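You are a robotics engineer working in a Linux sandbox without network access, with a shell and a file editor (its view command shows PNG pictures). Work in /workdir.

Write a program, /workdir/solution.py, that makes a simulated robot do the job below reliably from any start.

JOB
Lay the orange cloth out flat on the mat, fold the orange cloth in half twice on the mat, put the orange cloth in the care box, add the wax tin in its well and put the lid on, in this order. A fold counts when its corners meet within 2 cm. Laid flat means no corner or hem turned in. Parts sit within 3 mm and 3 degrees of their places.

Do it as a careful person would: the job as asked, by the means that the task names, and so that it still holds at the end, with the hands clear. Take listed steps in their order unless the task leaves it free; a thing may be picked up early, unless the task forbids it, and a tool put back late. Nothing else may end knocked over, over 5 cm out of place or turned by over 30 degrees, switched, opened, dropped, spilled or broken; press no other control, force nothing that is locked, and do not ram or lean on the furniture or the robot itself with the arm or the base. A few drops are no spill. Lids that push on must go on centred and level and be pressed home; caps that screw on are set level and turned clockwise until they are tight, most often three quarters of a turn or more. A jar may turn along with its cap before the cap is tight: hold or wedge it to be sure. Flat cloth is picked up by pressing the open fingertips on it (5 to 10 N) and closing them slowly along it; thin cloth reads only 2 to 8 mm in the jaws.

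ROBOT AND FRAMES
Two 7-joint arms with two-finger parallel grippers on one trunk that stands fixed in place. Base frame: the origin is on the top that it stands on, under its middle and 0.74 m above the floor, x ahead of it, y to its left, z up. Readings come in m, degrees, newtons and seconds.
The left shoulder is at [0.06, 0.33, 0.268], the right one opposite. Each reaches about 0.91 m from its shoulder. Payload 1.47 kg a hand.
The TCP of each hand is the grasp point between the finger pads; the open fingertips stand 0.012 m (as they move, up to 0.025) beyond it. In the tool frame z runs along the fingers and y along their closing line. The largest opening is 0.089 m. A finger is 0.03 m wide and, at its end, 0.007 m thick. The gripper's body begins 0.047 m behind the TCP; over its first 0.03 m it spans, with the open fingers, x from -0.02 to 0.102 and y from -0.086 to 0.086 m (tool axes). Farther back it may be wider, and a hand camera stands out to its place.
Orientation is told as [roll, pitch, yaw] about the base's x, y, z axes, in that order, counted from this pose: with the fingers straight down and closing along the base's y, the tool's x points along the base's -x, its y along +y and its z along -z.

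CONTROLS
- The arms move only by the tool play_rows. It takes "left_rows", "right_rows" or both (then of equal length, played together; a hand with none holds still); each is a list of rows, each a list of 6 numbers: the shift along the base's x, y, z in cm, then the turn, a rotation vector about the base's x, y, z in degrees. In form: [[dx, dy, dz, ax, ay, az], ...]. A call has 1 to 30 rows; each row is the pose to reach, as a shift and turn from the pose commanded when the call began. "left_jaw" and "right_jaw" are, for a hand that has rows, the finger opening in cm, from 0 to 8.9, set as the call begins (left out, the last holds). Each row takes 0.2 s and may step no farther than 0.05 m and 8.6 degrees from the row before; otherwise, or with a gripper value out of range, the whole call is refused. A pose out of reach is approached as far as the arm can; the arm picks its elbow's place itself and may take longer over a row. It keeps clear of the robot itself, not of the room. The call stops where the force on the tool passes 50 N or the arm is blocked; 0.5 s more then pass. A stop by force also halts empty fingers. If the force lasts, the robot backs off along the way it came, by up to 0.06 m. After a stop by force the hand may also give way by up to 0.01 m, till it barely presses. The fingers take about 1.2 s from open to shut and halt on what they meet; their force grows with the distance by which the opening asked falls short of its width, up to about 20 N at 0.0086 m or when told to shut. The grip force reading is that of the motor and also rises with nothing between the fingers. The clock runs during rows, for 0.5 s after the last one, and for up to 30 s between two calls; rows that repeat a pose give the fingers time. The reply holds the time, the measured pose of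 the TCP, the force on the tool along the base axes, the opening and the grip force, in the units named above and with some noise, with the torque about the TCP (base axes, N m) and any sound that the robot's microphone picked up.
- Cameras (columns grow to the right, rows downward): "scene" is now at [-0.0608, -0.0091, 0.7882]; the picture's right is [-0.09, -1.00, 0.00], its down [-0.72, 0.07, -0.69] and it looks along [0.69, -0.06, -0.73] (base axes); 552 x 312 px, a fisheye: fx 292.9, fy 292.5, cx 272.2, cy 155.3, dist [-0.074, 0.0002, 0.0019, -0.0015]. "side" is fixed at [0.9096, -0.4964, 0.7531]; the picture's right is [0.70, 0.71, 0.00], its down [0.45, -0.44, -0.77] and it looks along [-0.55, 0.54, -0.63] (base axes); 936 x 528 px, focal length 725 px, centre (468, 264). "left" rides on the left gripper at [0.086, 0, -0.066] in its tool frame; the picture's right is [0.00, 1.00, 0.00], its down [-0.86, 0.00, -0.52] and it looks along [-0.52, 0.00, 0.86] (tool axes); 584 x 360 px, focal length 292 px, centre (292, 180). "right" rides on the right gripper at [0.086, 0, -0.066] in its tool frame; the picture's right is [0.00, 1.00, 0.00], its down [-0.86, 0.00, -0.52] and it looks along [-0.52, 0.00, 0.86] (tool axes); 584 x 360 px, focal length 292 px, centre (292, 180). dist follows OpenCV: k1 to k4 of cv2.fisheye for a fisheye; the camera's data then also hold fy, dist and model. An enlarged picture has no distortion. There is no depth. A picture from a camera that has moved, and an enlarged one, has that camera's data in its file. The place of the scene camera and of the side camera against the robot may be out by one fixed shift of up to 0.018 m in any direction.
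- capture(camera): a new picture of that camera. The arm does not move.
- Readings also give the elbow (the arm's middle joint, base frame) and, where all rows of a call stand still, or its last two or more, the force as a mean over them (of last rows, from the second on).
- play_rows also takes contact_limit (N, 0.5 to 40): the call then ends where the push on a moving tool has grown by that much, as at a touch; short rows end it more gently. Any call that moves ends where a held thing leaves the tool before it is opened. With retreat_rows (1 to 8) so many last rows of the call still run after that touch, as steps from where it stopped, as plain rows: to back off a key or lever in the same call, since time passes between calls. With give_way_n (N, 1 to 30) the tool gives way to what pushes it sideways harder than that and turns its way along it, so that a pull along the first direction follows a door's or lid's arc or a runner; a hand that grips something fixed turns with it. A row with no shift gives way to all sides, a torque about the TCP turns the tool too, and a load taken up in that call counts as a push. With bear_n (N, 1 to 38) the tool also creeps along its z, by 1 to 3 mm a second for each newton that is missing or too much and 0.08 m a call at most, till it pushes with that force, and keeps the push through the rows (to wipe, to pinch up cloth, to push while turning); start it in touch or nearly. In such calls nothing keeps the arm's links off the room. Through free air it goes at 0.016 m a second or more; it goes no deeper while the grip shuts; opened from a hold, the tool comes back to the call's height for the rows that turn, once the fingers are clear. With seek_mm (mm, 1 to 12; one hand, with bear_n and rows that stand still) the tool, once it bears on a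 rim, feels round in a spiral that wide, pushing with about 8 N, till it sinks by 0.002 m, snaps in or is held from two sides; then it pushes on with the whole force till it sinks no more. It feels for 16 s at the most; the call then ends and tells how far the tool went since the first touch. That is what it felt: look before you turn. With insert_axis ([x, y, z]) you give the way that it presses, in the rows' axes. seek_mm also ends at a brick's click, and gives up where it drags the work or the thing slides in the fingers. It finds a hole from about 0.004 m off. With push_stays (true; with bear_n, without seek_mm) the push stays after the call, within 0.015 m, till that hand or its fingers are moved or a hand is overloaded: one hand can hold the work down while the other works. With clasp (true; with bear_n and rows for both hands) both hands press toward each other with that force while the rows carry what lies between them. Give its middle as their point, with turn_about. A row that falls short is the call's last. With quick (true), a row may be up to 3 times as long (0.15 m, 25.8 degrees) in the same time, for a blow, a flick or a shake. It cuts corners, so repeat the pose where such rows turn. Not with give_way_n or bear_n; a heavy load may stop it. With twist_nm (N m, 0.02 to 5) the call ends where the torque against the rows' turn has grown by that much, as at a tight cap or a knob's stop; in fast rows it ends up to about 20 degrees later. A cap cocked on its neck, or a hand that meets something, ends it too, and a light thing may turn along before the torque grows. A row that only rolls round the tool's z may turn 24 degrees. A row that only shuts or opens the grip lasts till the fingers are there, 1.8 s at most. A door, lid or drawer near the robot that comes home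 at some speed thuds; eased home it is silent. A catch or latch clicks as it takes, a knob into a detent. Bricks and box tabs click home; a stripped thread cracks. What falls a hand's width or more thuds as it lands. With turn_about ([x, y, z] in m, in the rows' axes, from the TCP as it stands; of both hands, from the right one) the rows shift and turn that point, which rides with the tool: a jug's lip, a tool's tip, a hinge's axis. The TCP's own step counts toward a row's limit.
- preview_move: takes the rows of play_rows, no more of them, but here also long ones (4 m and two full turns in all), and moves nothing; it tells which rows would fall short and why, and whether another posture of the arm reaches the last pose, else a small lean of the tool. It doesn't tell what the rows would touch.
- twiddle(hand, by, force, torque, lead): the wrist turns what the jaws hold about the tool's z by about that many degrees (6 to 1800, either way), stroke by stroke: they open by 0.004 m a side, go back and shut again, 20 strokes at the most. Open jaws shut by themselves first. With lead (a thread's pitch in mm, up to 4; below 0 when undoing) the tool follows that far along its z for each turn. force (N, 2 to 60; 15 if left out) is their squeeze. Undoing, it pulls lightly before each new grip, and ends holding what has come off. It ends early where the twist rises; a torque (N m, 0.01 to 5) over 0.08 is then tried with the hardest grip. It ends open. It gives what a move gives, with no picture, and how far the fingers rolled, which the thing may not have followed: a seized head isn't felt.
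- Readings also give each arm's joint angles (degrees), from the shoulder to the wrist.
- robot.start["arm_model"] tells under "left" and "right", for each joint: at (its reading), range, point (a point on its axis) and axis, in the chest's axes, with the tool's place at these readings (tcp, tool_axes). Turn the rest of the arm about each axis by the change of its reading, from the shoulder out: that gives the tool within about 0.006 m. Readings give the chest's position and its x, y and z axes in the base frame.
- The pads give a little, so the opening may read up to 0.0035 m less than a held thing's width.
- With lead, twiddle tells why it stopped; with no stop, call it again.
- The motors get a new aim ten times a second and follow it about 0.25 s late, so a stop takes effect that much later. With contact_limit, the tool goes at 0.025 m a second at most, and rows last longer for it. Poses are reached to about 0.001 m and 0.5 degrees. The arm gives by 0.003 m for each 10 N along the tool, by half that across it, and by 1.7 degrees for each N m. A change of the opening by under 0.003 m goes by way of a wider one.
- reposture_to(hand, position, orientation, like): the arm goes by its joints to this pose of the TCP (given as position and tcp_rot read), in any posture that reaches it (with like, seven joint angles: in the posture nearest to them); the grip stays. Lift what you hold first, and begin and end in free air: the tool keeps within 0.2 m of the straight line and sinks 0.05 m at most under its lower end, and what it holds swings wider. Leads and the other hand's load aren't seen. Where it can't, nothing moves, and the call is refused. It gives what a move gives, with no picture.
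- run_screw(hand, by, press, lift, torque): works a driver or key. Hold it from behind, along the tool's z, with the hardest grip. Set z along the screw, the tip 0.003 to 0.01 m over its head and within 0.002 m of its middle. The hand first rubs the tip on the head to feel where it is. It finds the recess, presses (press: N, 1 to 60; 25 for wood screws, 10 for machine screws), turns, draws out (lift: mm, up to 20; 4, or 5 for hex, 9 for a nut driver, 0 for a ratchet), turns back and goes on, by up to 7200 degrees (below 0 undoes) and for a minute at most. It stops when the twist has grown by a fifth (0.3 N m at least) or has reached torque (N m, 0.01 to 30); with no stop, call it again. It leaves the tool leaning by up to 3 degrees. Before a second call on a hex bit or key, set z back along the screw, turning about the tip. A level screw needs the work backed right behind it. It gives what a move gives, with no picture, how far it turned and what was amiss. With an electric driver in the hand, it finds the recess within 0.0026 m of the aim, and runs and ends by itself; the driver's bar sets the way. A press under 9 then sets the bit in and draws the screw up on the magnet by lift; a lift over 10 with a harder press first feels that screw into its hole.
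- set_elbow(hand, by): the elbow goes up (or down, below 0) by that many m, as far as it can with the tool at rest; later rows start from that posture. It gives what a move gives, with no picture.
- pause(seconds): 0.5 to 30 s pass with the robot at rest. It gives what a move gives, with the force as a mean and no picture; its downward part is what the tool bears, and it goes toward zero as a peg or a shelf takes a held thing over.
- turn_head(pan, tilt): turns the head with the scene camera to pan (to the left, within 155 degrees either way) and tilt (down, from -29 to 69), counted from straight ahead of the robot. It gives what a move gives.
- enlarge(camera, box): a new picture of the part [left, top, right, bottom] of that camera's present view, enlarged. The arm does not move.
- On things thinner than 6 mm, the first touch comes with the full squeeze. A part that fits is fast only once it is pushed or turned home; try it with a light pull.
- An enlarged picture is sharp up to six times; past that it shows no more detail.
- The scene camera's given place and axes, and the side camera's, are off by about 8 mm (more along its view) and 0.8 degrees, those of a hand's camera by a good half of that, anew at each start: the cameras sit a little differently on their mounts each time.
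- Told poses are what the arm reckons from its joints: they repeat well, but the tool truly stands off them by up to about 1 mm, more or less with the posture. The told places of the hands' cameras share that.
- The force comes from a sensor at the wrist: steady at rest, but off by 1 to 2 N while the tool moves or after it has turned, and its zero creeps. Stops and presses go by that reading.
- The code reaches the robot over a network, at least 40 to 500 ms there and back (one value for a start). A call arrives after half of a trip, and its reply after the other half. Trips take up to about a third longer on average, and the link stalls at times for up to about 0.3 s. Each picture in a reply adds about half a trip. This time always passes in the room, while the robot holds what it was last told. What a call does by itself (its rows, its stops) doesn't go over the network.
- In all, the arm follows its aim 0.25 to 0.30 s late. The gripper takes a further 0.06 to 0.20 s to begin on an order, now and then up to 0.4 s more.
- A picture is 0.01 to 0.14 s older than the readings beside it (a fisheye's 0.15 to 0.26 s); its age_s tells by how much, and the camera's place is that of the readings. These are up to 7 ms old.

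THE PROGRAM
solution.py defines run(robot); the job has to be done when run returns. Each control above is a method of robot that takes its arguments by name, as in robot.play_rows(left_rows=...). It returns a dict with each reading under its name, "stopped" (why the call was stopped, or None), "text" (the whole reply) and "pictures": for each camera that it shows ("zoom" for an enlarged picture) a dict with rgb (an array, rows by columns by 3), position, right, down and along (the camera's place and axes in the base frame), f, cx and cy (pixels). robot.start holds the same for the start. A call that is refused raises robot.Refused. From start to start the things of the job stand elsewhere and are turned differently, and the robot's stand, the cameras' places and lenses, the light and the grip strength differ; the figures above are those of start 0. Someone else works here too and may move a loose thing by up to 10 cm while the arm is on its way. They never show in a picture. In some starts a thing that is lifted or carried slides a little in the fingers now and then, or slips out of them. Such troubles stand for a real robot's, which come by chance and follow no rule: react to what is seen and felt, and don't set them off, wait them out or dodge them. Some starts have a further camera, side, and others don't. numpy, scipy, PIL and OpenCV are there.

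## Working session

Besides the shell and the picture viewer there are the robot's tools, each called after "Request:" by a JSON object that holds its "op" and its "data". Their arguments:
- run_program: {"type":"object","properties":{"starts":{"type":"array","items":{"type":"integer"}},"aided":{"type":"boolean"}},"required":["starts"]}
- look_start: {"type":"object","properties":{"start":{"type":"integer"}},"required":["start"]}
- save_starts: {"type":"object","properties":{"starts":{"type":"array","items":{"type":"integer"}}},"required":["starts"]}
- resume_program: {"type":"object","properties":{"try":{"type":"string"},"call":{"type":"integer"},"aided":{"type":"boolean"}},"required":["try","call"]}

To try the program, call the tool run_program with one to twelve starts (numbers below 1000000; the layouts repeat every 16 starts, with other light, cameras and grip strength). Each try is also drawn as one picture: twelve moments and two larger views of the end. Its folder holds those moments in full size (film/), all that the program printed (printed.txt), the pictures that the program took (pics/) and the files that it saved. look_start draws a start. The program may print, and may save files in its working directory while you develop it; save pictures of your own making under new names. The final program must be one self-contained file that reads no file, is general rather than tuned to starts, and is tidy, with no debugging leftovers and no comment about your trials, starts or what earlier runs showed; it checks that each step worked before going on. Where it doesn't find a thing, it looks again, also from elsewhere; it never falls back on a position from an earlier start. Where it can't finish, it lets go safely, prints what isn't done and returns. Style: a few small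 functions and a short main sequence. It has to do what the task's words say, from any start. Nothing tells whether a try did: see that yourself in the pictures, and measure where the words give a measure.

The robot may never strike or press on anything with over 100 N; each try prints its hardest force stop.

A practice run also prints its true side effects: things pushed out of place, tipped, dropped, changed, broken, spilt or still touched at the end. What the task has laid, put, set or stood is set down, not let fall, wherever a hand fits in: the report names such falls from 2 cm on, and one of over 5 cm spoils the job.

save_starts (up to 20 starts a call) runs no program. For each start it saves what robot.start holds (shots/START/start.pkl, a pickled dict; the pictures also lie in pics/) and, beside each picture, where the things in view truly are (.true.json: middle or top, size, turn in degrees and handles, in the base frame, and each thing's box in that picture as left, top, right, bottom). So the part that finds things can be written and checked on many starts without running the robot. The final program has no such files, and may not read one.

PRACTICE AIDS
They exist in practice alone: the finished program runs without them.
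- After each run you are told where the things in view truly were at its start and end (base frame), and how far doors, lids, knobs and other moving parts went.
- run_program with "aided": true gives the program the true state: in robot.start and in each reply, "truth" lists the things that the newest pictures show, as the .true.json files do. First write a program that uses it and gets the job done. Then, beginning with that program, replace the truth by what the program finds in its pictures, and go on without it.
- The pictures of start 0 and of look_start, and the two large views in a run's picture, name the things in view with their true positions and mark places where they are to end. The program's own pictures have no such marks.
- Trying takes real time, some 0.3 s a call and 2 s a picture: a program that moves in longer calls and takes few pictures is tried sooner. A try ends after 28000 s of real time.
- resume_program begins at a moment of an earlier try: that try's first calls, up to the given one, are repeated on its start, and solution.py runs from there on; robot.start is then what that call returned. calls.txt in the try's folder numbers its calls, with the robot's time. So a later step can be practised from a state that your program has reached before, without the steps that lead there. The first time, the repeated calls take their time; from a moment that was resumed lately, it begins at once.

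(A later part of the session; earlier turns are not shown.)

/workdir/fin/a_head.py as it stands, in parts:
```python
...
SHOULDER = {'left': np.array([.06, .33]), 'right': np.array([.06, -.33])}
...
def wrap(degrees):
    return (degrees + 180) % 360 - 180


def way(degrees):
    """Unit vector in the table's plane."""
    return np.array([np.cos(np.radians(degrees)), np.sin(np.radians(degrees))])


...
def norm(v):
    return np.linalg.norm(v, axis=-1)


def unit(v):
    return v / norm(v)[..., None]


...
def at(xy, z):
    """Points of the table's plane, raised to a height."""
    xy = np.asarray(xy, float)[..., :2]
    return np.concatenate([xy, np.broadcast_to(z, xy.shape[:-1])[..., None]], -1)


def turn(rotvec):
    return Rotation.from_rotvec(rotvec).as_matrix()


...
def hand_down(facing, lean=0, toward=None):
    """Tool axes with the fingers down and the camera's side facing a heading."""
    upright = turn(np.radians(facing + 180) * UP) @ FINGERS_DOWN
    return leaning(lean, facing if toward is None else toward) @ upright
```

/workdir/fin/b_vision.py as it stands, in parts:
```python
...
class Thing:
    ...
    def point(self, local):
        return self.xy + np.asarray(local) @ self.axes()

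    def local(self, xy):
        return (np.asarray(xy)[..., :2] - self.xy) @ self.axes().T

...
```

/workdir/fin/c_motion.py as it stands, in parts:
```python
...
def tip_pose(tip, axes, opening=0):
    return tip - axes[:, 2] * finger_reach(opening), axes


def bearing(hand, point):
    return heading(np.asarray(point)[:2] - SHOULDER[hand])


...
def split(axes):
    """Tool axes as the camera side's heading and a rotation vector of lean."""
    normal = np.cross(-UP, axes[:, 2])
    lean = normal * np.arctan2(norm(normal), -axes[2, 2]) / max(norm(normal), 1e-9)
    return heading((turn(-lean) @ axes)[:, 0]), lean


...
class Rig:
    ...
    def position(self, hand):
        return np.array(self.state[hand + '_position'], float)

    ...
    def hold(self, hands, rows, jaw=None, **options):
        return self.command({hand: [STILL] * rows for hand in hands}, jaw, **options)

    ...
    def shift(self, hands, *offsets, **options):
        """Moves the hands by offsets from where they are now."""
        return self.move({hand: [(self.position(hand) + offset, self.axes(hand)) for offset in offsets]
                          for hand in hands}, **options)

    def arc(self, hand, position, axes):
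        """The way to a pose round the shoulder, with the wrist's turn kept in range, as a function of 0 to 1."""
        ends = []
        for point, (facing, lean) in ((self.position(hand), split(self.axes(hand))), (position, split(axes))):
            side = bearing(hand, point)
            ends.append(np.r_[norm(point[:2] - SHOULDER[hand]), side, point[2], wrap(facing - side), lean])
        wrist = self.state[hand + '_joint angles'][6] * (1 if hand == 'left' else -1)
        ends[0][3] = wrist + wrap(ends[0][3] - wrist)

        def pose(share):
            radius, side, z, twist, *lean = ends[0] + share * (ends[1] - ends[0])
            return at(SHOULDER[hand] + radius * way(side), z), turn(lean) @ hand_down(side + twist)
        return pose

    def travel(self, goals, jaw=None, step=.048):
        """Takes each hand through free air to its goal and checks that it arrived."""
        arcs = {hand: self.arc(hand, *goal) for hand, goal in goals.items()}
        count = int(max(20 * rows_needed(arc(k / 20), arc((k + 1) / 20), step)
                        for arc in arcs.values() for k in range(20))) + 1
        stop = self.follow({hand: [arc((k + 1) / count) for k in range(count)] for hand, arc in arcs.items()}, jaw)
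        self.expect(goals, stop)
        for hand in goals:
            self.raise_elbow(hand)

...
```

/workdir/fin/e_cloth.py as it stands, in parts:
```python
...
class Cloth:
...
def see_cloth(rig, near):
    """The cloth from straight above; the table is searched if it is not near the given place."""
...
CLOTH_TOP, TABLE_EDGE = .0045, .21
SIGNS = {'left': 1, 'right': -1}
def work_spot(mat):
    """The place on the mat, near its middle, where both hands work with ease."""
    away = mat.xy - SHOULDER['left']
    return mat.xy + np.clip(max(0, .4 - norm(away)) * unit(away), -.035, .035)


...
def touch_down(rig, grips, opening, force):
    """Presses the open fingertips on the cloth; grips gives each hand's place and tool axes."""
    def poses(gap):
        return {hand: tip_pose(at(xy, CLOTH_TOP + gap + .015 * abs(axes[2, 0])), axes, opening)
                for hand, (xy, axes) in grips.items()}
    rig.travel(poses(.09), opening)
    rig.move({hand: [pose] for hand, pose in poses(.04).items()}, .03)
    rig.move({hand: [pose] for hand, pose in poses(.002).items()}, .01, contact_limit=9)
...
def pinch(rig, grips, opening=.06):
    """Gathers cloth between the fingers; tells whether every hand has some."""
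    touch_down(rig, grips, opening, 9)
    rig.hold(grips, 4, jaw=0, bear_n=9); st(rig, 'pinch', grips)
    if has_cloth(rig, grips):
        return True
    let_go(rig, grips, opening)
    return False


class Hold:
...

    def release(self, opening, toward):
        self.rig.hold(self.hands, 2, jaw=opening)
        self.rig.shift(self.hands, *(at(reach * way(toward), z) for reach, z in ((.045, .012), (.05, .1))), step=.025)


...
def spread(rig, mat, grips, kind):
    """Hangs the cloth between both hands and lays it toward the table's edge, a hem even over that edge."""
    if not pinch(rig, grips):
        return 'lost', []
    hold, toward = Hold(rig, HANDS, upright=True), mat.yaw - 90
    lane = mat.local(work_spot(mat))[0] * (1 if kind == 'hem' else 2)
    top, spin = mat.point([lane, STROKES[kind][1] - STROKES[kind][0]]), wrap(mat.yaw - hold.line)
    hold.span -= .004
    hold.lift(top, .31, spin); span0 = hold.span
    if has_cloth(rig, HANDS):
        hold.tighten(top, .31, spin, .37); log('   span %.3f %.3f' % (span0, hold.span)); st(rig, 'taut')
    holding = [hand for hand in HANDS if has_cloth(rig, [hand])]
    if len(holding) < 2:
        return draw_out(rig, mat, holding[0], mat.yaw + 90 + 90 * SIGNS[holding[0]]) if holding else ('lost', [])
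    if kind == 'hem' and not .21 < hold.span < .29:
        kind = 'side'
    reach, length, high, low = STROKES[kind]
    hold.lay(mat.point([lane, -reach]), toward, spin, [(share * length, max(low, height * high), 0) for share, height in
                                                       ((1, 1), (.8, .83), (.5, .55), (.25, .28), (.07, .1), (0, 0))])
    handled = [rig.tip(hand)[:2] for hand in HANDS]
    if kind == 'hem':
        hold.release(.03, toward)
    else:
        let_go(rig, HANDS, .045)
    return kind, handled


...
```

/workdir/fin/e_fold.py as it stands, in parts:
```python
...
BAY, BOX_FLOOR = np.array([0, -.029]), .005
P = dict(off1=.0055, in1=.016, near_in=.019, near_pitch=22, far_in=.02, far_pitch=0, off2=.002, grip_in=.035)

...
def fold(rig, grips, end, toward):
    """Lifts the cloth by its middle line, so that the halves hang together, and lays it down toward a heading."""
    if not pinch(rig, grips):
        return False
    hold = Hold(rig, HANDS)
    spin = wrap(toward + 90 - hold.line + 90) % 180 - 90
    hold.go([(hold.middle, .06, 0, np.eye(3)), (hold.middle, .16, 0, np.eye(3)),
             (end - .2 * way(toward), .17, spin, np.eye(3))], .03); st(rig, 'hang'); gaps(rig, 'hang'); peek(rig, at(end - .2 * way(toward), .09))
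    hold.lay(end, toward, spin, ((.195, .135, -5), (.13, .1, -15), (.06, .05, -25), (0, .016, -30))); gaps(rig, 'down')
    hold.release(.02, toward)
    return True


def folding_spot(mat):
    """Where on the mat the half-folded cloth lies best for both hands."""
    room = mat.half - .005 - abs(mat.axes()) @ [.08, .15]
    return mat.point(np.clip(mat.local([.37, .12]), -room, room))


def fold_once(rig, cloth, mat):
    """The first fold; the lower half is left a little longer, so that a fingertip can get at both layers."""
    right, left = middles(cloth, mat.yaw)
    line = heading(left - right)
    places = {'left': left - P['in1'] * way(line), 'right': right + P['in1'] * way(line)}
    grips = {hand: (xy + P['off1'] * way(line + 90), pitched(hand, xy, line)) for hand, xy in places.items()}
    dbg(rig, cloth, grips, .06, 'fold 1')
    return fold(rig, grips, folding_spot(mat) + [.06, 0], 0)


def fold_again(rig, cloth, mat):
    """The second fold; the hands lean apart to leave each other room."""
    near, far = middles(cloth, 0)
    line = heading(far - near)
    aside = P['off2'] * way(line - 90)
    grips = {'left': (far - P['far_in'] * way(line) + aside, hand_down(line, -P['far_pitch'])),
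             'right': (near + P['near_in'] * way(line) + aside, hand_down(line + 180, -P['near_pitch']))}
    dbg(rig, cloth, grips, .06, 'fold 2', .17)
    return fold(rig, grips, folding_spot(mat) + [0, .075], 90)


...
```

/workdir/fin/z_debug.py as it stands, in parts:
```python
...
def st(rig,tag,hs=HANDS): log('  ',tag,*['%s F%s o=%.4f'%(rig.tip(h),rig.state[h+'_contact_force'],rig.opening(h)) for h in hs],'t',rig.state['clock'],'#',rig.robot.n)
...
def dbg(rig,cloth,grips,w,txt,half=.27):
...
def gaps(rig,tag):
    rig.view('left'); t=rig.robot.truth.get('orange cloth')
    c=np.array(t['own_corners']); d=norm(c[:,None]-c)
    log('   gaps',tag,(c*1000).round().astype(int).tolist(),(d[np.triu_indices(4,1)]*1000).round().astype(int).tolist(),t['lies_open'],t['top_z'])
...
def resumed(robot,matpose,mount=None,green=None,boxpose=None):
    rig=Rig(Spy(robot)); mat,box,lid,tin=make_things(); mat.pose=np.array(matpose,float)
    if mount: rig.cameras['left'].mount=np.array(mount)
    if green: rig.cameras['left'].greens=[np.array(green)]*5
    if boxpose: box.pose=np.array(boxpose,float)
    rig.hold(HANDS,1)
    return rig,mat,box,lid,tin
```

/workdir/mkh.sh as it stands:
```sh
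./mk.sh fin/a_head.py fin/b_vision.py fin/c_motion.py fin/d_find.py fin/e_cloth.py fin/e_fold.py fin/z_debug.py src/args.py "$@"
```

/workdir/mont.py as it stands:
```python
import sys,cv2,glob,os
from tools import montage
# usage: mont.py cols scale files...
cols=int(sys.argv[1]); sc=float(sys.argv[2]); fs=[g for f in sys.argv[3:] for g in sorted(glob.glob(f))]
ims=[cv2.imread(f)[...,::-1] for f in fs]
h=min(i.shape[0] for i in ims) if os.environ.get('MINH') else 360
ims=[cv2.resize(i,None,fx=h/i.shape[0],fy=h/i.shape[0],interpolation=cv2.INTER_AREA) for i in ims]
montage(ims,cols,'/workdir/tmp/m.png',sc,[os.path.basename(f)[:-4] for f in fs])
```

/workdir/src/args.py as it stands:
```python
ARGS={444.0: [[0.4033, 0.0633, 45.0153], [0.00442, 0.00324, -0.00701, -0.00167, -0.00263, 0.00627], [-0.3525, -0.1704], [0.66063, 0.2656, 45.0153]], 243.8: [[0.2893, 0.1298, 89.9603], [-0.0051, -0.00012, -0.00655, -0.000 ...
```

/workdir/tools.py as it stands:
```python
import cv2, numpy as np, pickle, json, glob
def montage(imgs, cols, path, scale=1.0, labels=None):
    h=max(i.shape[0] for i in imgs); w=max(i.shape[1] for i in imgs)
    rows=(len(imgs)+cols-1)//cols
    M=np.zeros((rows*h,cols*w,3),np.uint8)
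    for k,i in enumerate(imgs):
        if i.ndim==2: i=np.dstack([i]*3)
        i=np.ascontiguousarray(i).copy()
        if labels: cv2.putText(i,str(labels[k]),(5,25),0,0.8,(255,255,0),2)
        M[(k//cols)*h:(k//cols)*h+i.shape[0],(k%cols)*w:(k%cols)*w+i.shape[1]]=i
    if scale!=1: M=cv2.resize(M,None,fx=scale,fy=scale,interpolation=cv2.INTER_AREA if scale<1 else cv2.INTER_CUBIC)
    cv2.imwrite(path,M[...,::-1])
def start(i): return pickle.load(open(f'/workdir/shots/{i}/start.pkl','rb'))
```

View /workdir/tmp/m.png

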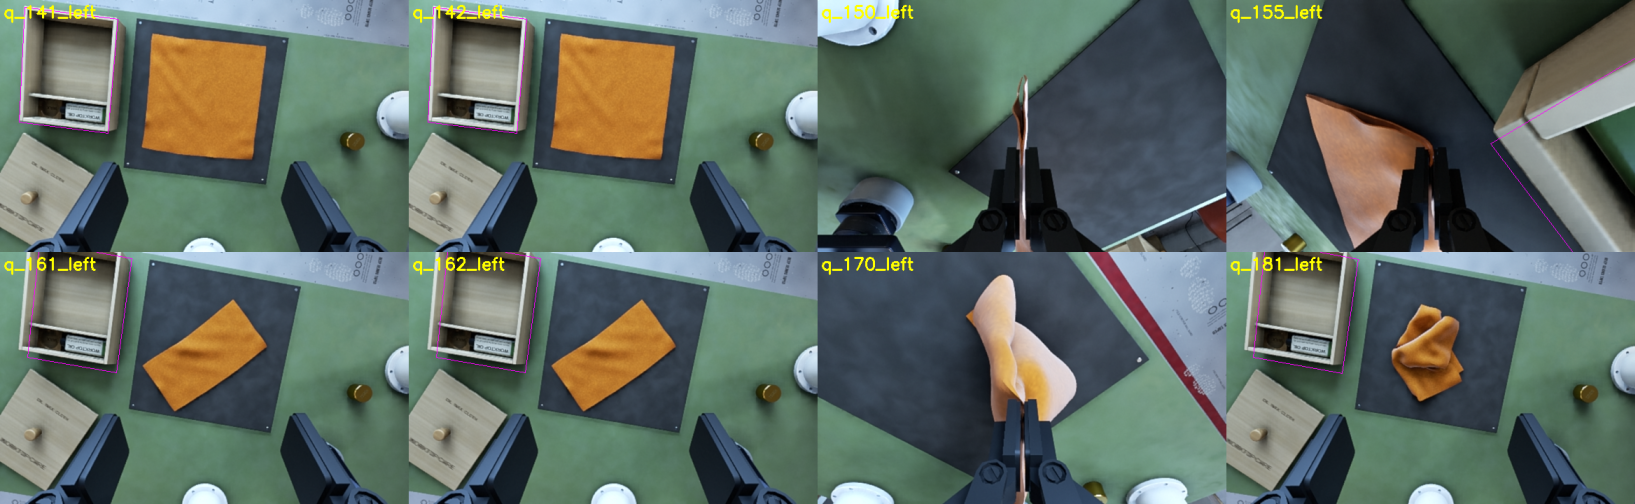

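```bash
cd /workdir && python3 - <<'E'
p='fin/c_motion.py'; s=open(p).read()
a=s.index('    def arc(self'); b=s.index('    def travel(')
s=s[:a]+'''    def arc(self, hand, position, axes):
        """The way to a pose, clear of the shoulder and with the wrist's turn in range, as a function of 0 to 1."""
        ends = np.array([np.r_[point, wrap(facing - bearing(hand, point)), lean] for point, (facing, lean) in
                         ((self.position(hand), split(self.axes(hand))), (position, split(axes)))])
        wrist = self.state[hand + '_joint angles'][6] * (1 if hand == 'left' else -1)
        ends[0, 3] = wrist + wrap(ends[0, 3] - wrist)
        nearest = min(.27, *norm(ends[:, :2] - SHOULDER[hand]))

        def pose(share):
            x, y, z, twist, *lean = ends[0] + share * (ends[1] - ends[0])
            side, radius = bearing(hand, [x, y]), max(nearest, norm([x, y] - SHOULDER[hand]))
            return at(SHOULDER[hand] + radius * way(side), z), turn(lean) @ hand_down(side + twist)
        return pose

'''+s[b:]
open(p,'w').write(s)
p='fin/e_cloth.py'; s=open(p).read()
s=s.replace('''    def poses(gap):
        return {hand: tip_pose(at(xy, CLOTH_TOP + gap + .015 * abs(axes[2, 0])), axes, opening)
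                for hand, (xy, axes) in grips.items()}
    rig.travel(poses(.09), opening)
''','''    def poses(gap, apart=np.zeros(2)):
        return {hand: tip_pose(at(xy + SIGNS[hand] * apart, CLOTH_TOP + gap + .015 * abs(axes[2, 0])), axes, opening)
                for hand, (xy, axes) in grips.items()}
    between = grips['left'][0] - grips['right'][0] if len(grips) > 1 else np.ones(2)
    rig.travel(poses(.09, unit(between) * np.clip(.25 - norm(between), 0, .1) / 2), opening)
''')
s=s.replace("""    rig.hold(grips, 4, jaw=0, bear_n=9); st(rig, 'pinch', grips)
""","""    if rig.hold(grips, 4, jaw=0, bear_n=9):
        rig.hold(grips, 4, jaw=0)
    st(rig, 'pinch', grips)
""")
s=s.replace('''    def release(self, opening, toward):
        self.rig.hold(self.hands, 2, jaw=opening)
        self.rig.shift(self.hands, *(at(reach * way(toward), z) for reach, z in ((.045, .012), (.05, .1))), step=.025)''','''    def release(self, opening, toward, reach):
        """Opens the fingers and draws them off forward, which tips the gathered edge over."""
        self.rig.hold(self.hands, 2, jaw=opening)
        self.rig.shift(self.hands, at(reach * way(toward), .012), at(reach * way(toward), .1), step=.025)''')
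s=s.replace("hold.release(.03, toward)","hold.release(.03, toward, .045)")
open(p,'w').write(s)
p='fin/e_fold.py'; s=open(p).read()
s=s.replace("hold.release(.02, toward)","hold.release(.02, toward, .035)")
s=s.replace('''def folding_spot(mat):
    """Where on the mat the half-folded cloth lies best for both hands."""
    room = mat.half - .005 - abs(mat.axes()) @ [.08, .15]
    return mat.point(np.clip(mat.local([.37, .12]), -room, room))''','''def folding_spot(mat, box):
    """Where on the mat the half-folded cloth lies well for both hands, away from the box."""
    room = mat.half - .005 - abs(mat.axes()) @ [.08, .15]
    return mat.point(np.clip([-mat.local(box.xy)[0], mat.local([.37, .12])[1]], -room, room))''')
s=s.replace("def fold_once(rig, cloth, mat):","def fold_once(rig, cloth, mat, spot):").replace("def fold_again(rig, cloth, mat):","def fold_again(rig, cloth, spot):")
s=s.replace("folding_spot(mat) + [.06, 0]","spot + [.06, 0]").replace("folding_spot(mat) + [0, .075]","spot + [0, .035]")
s=s.replace("off1=.0055","off1=.0095").replace("near_in=.019","near_in=.015")
open(p,'w').write(s)
E
cat > src/h1.py <<'E'
MOVES=10
def run(robot):
    rig,mat,box,lid,tin=resumed(robot,*ARGS[min(ARGS,key=lambda t:abs(t-robot.start['clock']))])
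    spot=folding_spot(mat,box)
    cloth=see_cloth(rig,work_spot(mat))
    fold_once(rig,cloth,mat,spot)
    cloth=see_cloth(rig,spot); gaps(rig,'HALF')
    fold_again(rig,cloth,spot)
    cloth=see_cloth(rig,spot); gaps(rig,'QUARTER')
    dbg(rig,cloth,{},0,'Q',.17)
E
sed -i "s/ gaps(rig, 'hang'); peek(rig, at(end - .2 \* way(toward), .09))/ toward and (gaps(rig, 'hang'), peek(rig, at(end - .2 * way(toward), .09)))/; s/(0, .016, -30))); gaps(rig, 'down')/(0, .016, -30))); toward and gaps(rig, 'down')/" fin/e_fold.py
./mkh.sh src/h1.py
```

```text
12:37:10
```

Request:
{"op": "resume_program", "data": {"try": "031_start5", "call": 108, "aided": true}}

```text
start 5: the program ran to its end; ended at 346 s after 36 calls; force stops 0; side effects: none; picture: runs/034_start5/film.png
truly, at the start (base frame, m): orange cloth middle [0.236, -0.235, 0.024], its own corners [[0.205, -0.338, 0.001], [0.241, -0.246, 0.006], [0.192, -0.133, 0.001], [0.259, -0.289, 0.027]], 19% lying open; mat top [0.403, 0.064, 0.003], turned 45.0 degrees; care box top [0.681, 0.245, 0.005], turned 45.0 degrees; wax tin middle [0.091, -0.183, 0.016], turned 107.0 degrees; box lid middle [0.493, 0.57, 0.02], turned -161.0 degrees; oil flask middle [0.57, 0.312, 0.018], turned 45.0 degrees; care box middle [0.66, 0.266, 0.028], turned 45.0 degrees
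truly, at the end (base frame, m): orange cloth middle [0.381, 0.017, 0.015], its own corners [[0.295, -0.031, 0.009], [0.301, -0.032, 0.006], [0.388, -0.039, 0.004], [0.36, -0.078, 0.004]], 30% lying open; mat top [0.403, 0.064, 0.003], turned 45.0 degrees; care box top [0.681, 0.245, 0.005], turned 45.0 degrees; wax tin middle [0.091, -0.183, 0.016], turned 107.0 degrees; box lid middle [0.493, 0.57, 0.02], turned -161.0 degrees
```

```bash
cd /workdir; r=$(ls -d runs/* | tail -1); grep -v 'elbow\|own' $r/log.txt | cut -c1-220; python3 mont.py 4 0.9 "$r/dbg_0[12].png" "$r/pics/*zoom.png" $(ls $r/pics/*_left.png | tail -5 | head -2)
```

```text
#0 call 3 t 268 fold 1 share 1.008
   quad [0.2933 0.3003 0.2924 0.299 ] [0.006  0.0027 0.0011 0.006 ]
   pinch [0.5012 0.1539 0.0044] F[1.6, -2.5, 8.4] o=0.0028 [ 0.3205 -0.0325  0.0042] F[1.8, -2.0, 9.2] o=0.0043 t 283.8 # 8
   hang [0.2208 0.1954 0.1625] F[0.0, 0.9, -1.1] o=0.0028 [ 0.2223 -0.0675  0.1659] F[0.0, 0.2, 0.3] o=0.0024 t 287.8 # 9
   gaps HALF [[299, -86, 6], [298, 210, 6], [296, 211, 4], [297, -85, 5]] [296, 297, 2, 3, 295, 296] 0.52 0.014
#1 call 17 t 304 fold 2 share 0.507
   pinch [0.4241 0.0608 0.0051] F[0.5, 3.8, 8.8] o=0.0097 [0.3117 0.0615 0.0093] F[1.0, -2.6, 10.3] o=0.0028 t 320.6 # 22
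   hang [ 0.4182 -0.1009  0.1644] F[-0.3, 0.2, -0.2] o=0.0024 [ 0.3062 -0.1027  0.1643] F[-0.1, 0.2, -0.2] o=0.0024 t 324.6 # 23
   gaps hang [[297, -120, 34], [305, -94, 31], [390, -40, 4], [367, -82, 4]] [27, 126, 85, 104, 69, 48] 0.13 0.178
   gaps QUARTER [[295, -31, 9], [301, -32, 6], [388, -39, 4], [360, -78, 4]] [7, 93, 80, 87, 75, 48] 0.3 0.04
#2 call 36 t 345 Q share 0.292
```

View /workdir/tmp/m.png

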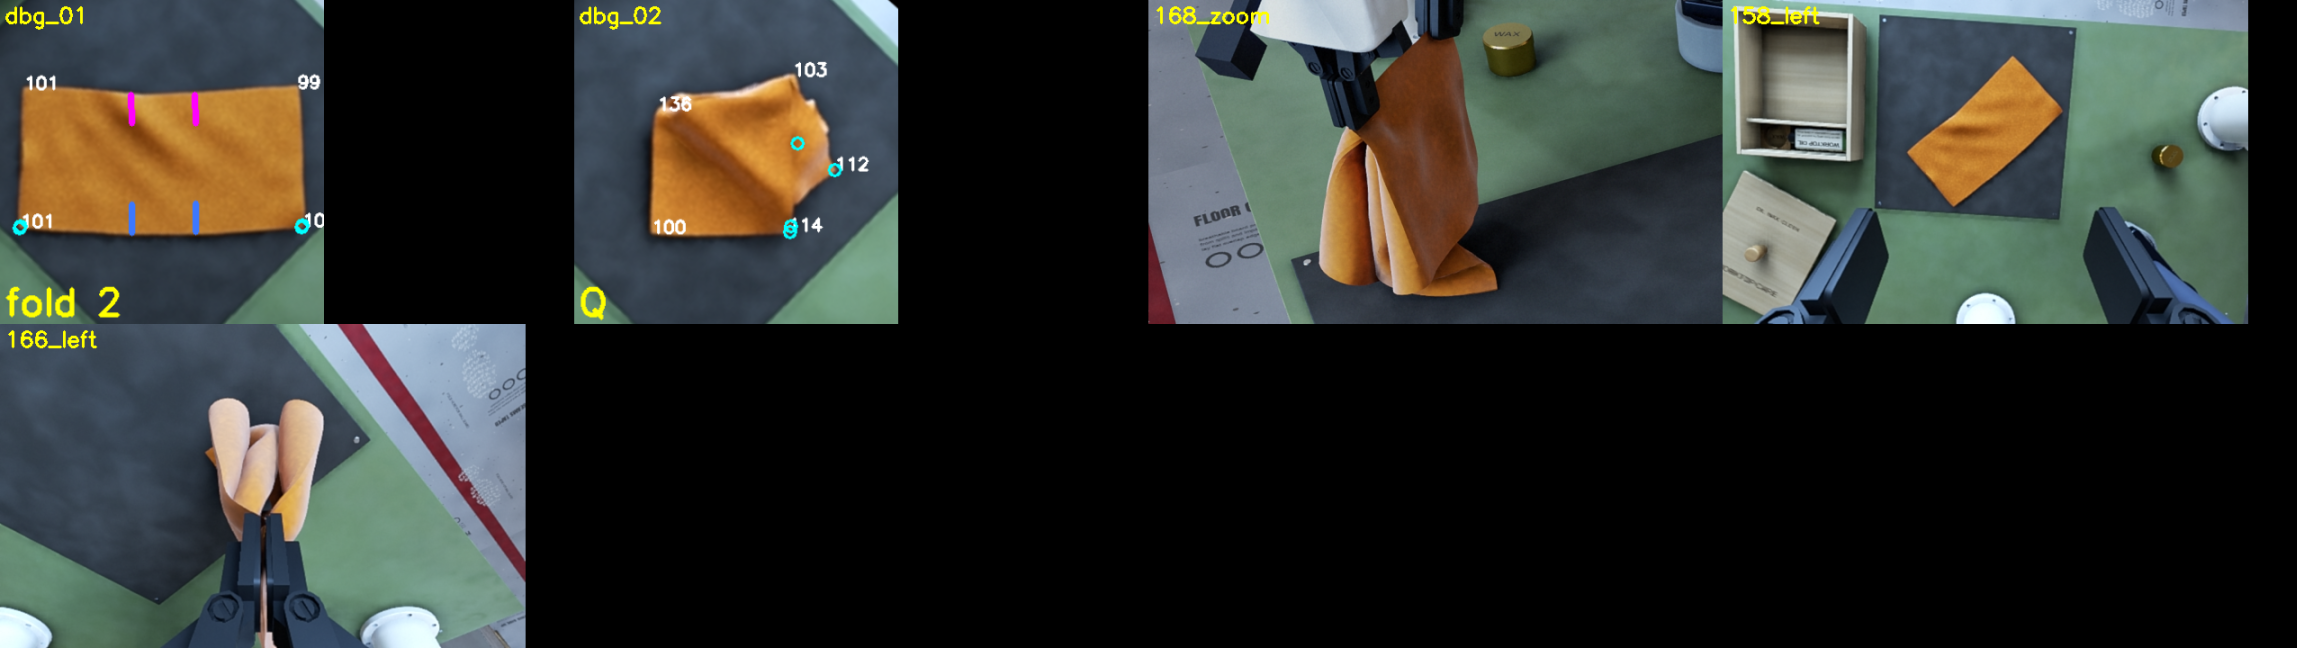

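```bash
cd /workdir && ls && ls fin src && wc -l fin/*.py && cat fin/a_head.py fin/c_motion.py
```

```text
__pycache__
dbg.py
fin
mk.sh
mkh.sh
mkres.py
mont.py
pics
runs
shots
solution.py
src
start0
tmp
tools.py
tr.py
undef.py
fin:
a_head.py
b_vision.py
c_motion.py
d_find.py
e_cloth.py
e_fold.py
f_parts.py
z_debug.py

src:
args.py
e1.py
e10.py
e11.py
e12.py
e13.py
e14.py
e15.py
e16.py
e17.py
e18.py
e2.py
e3.py
e4.py
e5.py
e6.py
e7.py
e8.py
e9.py
f1.py
f2.py
f3.py
g1.py
g2.py
h1.py
lib0.py
lib1.py
lib2.py
lib3.py
lib4.py
lib5.py
lib6.py
lib7.py
lib8.py
lib9.py
   71 fin/a_head.py
  212 fin/b_vision.py
  191 fin/c_motion.py
   75 fin/d_find.py
  340 fin/e_cloth.py
   77 fin/e_fold.py
  176 fin/f_parts.py
   66 fin/z_debug.py
 1208 total
"""Lay the cloth flat, fold it twice, pack it and the wax tin into the care box, put the lid on."""
from collections import namedtuple
from contextlib import suppress
from itertools import permutations, product

import cv2
import numpy as np
from scipy.ndimage import gaussian_filter1d, minimum_filter1d
from scipy.optimize import least_squares
from scipy.spatial.transform import Rotation

HANDS = ('left', 'right')
SHOULDER = {'left': np.array([.06, .33]), 'right': np.array([.06, -.33])}
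SHOULDER_Z = .268
FINGERS_DOWN = np.diag([-1., 1., -1.])
CAMERA_IN_TOOL = np.array([.086, 0., -.066])
UP = np.array([0., 0., 1.])


class Trouble(Exception):
    """A step that could not be done."""


# ---------------------------------------------------------------- geometry

def wrap(degrees):
    return (degrees + 180) % 360 - 180


def way(degrees):
    """Unit vector in the table's plane."""
    return np.array([np.cos(np.radians(degrees)), np.sin(np.radians(degrees))])


def heading(v):
    return np.degrees(np.arctan2(v[1], v[0]))


def norm(v):
    return np.linalg.norm(v, axis=-1)


def unit(v):
    return v / norm(v)[..., None]


def cross(a, b):
    return a[..., 0] * b[..., 1] - a[..., 1] * b[..., 0]


def at(xy, z):
    """Points of the table's plane, raised to a height."""
    xy = np.asarray(xy, float)[..., :2]
    return np.concatenate([xy, np.broadcast_to(z, xy.shape[:-1])[..., None]], -1)


def turn(rotvec):
    return Rotation.from_rotvec(rotvec).as_matrix()


def leaning(degrees, toward):
    """The turn that swings hanging fingers toward a heading."""
    return turn(np.radians(degrees) * at(way(toward - 90), 0))


def hand_down(facing, lean=0, toward=None):
    """Tool axes with the fingers down and the camera's side facing a heading."""
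    upright = turn(np.radians(facing + 180) * UP) @ FINGERS_DOWN
    return leaning(lean, facing if toward is None else toward) @ upright


# ---------------------------------------------------------------- moving

WIDE = .089
STILL = [0.] * 6


def finger_reach(opening):
    """How far the fingertips stand beyond the TCP."""
    return .025 - .013 * (opening / WIDE) ** 3


def tip_pose(tip, axes, opening=0):
    return tip - axes[:, 2] * finger_reach(opening), axes


def bearing(hand, point):
    return heading(np.asarray(point)[:2] - SHOULDER[hand])


def stretch(hand, position, axes):
    """Distance from the shoulder to the wrist for a pose of the tool."""
    arm = position - .247 * axes[:, 2] - at(SHOULDER[hand], SHOULDER_Z)
    return norm(arm - .076 * unit(arm - axes[:, 2] * (arm @ axes[:, 2])))


def leaned(hand, tip, axes, toward=None, most=50):
    """Tool axes, leaning toward or away from a heading no more than the reach to a point demands, or None."""
    for lean in sorted(range(-most, most + 1), key=abs):
        tilted = leaning(lean, bearing(hand, tip) if toward is None else toward) @ axes
        if .17 < stretch(hand, tip_pose(tip, tilted)[0], tilted) < .625:
            return tilted
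    return None


def split(axes):
    """Tool axes as the camera side's heading and a rotation vector of lean."""
    normal = np.cross(-UP, axes[:, 2])
    lean = normal * np.arctan2(norm(normal), -axes[2, 2]) / max(norm(normal), 1e-9)
    return heading((turn(-lean) @ axes)[:, 0]), lean


def swing(before, after):
    return Rotation.from_matrix(after @ before.T).as_rotvec()


def rows_needed(before, after, step):
    return max(norm(after[0] - before[0]) / step, np.degrees(norm(swing(before[1], after[1]))) / 8)


class Rig:
    """The robot's controls in terms of poses: (TCP position, tool axes)."""

    def __init__(self, robot):
        self.robot, self.state = robot, robot.start
        self.cameras = {hand: Camera() for hand in HANDS}

    def position(self, hand):
        return np.array(self.state[hand + '_position'], float)

    def axes(self, hand):
        return Rotation.from_euler('xyz', self.state[hand + '_tcp_rot'], degrees=True).as_matrix() @ FINGERS_DOWN

    def pose(self, hand):
        return self.position(hand), self.axes(hand)

    def opening(self, hand):
        return self.state[hand + '_opening']

    def force(self, hand):
        return np.array(self.state[hand + '_contact_force'], float)

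    def tip(self, hand):
        return self.position(hand) + self.axes(hand)[:, 2] * finger_reach(self.opening(hand))

    def command(self, rows, jaw=None, **options):
        """One call of play_rows; returns why it stopped, or an empty text."""
        for hand in rows:
            options[hand + '_rows'] = np.round(rows[hand], 3).tolist()
            if jaw is not None:
                options[hand + '_jaw'] = round(100 * jaw, 2)
        self.state = self.robot.play_rows(**options)
        return self.state['stopped'] or ''

    def hold(self, hands, rows, jaw=None, **options):
        return self.command({hand: [STILL] * rows for hand in hands}, jaw, **options)

    def follow(self, paths, jaw=None, **options):
        """Plays a list of poses for each hand."""
        base = {hand: self.pose(hand) for hand in paths}
        while any(paths.values()):
            stop = self.command({hand: [[*100 * (position - base[hand][0]), *np.degrees(swing(base[hand][1], axes))]
                                        for position, axes in path[:30]] for hand, path in paths.items()},
                                jaw, **options)
            if not stop:
                done, base = 30, {hand: path[:30][-1] for hand, path in paths.items()}
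            elif 'left the tool' in stop and all(self.opening(hand) > .012 for hand in paths):
                base = {hand: self.pose(hand) for hand in paths}
                done = np.argmin(sum(np.array([rows_needed(base[hand], pose, .04) for pose in path])
                                     for hand, path in paths.items()))
            else:
                return stop
            paths = {hand: path[done:] for hand, path in paths.items()}
        return ''

    def move(self, waypoints, step=.04, jaw=None, **options):
        """Goes straight through each hand's waypoints, the hands keeping time with each other."""
        paths = {hand: [self.pose(hand)] for hand in waypoints}
        for poses in zip(*waypoints.values()):
            legs = {hand: (paths[hand][-1], pose) for hand, pose in zip(waypoints, poses)}
            count = int(max(rows_needed(*leg, step) for leg in legs.values())) + 1
            for hand, ((start, before), (end, after)) in legs.items():
                paths[hand] += [(start + share * (end - start), turn(share * swing(before, after)) @ before)
                                for share in np.arange(1, count + 1) / count]
        return self.follow({hand: path[1:] for hand, path in paths.items()}, jaw, **options)

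    def shift(self, hands, *offsets, **options):
        """Moves the hands by offsets from where they are now."""
        return self.move({hand: [(self.position(hand) + offset, self.axes(hand)) for offset in offsets]
                          for hand in hands}, **options)

    def arc(self, hand, position, axes):
        """The way to a pose, clear of the shoulder and with the wrist's turn in range, as a function of 0 to 1."""
        ends = np.array([np.r_[point, wrap(facing - bearing(hand, point)), lean] for point, (facing, lean) in
                         ((self.position(hand), split(self.axes(hand))), (position, split(axes)))])
        wrist = self.state[hand + '_joint angles'][6] * (1 if hand == 'left' else -1)
        ends[0, 3] = wrist + wrap(ends[0, 3] - wrist)
        nearest = min(.27, *norm(ends[:, :2] - SHOULDER[hand]))

        def pose(share):
            x, y, z, twist, *lean = ends[0] + share * (ends[1] - ends[0])
            side, radius = bearing(hand, [x, y]), max(nearest, norm([x, y] - SHOULDER[hand]))
            return at(SHOULDER[hand] + radius * way(side), z), turn(lean) @ hand_down(side + twist)
        return pose

    def travel(self, goals, jaw=None, step=.048):
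        """Takes each hand through free air to its goal and checks that it arrived."""
        arcs = {hand: self.arc(hand, *goal) for hand, goal in goals.items()}
        count = int(max(20 * rows_needed(arc(k / 20), arc((k + 1) / 20), step)
                        for arc in arcs.values() for k in range(20))) + 1
        stop = self.follow({hand: [arc((k + 1) / count) for k in range(count)] for hand, arc in arcs.items()}, jaw)
        self.expect(goals, stop)
        for hand in goals:
            self.raise_elbow(hand)

    def raise_elbow(self, hand):
        """Brings an elbow that has strayed sideways back over its arm."""
        elbow = np.array(self.state[hand + '_elbow'][:2]) - SHOULDER[hand]
        if abs(cross(way(bearing(hand, self.position(hand) - .25 * self.axes(hand)[:, 2])), elbow)) > .07:
            with suppress(self.robot.Refused):
                self.state = self.robot.set_elbow(hand=hand, by=.15); log('   elbow', hand, elbow, self.state[hand + '_elbow'], self.state[hand + '_joint angles'])

    def expect(self, goals, stop=''):
        for hand, goal in goals.items():
            if rows_needed(self.pose(hand), goal, .015) > 1:
                raise Trouble(f'the {hand} hand did not get to its place {stop}')

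    def view(self, hand):
        return View(self.robot.capture(camera=hand)['pictures'][hand], self.cameras[hand])

    def zoom(self, hand, view, point, half):
        """An enlarged view of what lies within half of a point."""
        pixels = half * view.focal / norm(point - view.place())
        middle, reach = view.project(point), np.array([1.62, 1.]) * pixels
        box = np.clip([middle - reach, middle + reach], 0, view.rgb.shape[1::-1])
        reply = self.robot.enlarge(camera=hand, box=box.astype(int).ravel().tolist())
        return View(reply['pictures']['zoom'], self.cameras[hand])

    def look(self, hand, xy, height, twist=0, lean=21):
        """A view from above a point, or from as near to that as the arm comfortably gets."""
        side = bearing(hand, xy)
        axes = hand_down(side + twist, lean)
        for radius in sorted(np.arange(.25, .75, .01), key=lambda r: abs(r - norm(xy - SHOULDER[hand]))):
            position = at(SHOULDER[hand] + radius * way(side), height) - axes @ CAMERA_IN_TOOL
            if .2 < stretch(hand, position, axes) < .6:
                break
        self.travel({hand: (position, axes)}, WIDE)
        return self.view(hand)


def let_go(rig, hands, opening, rise=.1):
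    rig.hold(hands, 2, jaw=opening)
    rig.shift(hands, .02 * UP, rise * UP, step=.035)


def press(rig, hands, force):
    for _ in range(4):
        rig.hold(hands, 2, bear_n=force)
        if all(rig.force(hand)[2] > .55 * force for hand in hands):
            return
```

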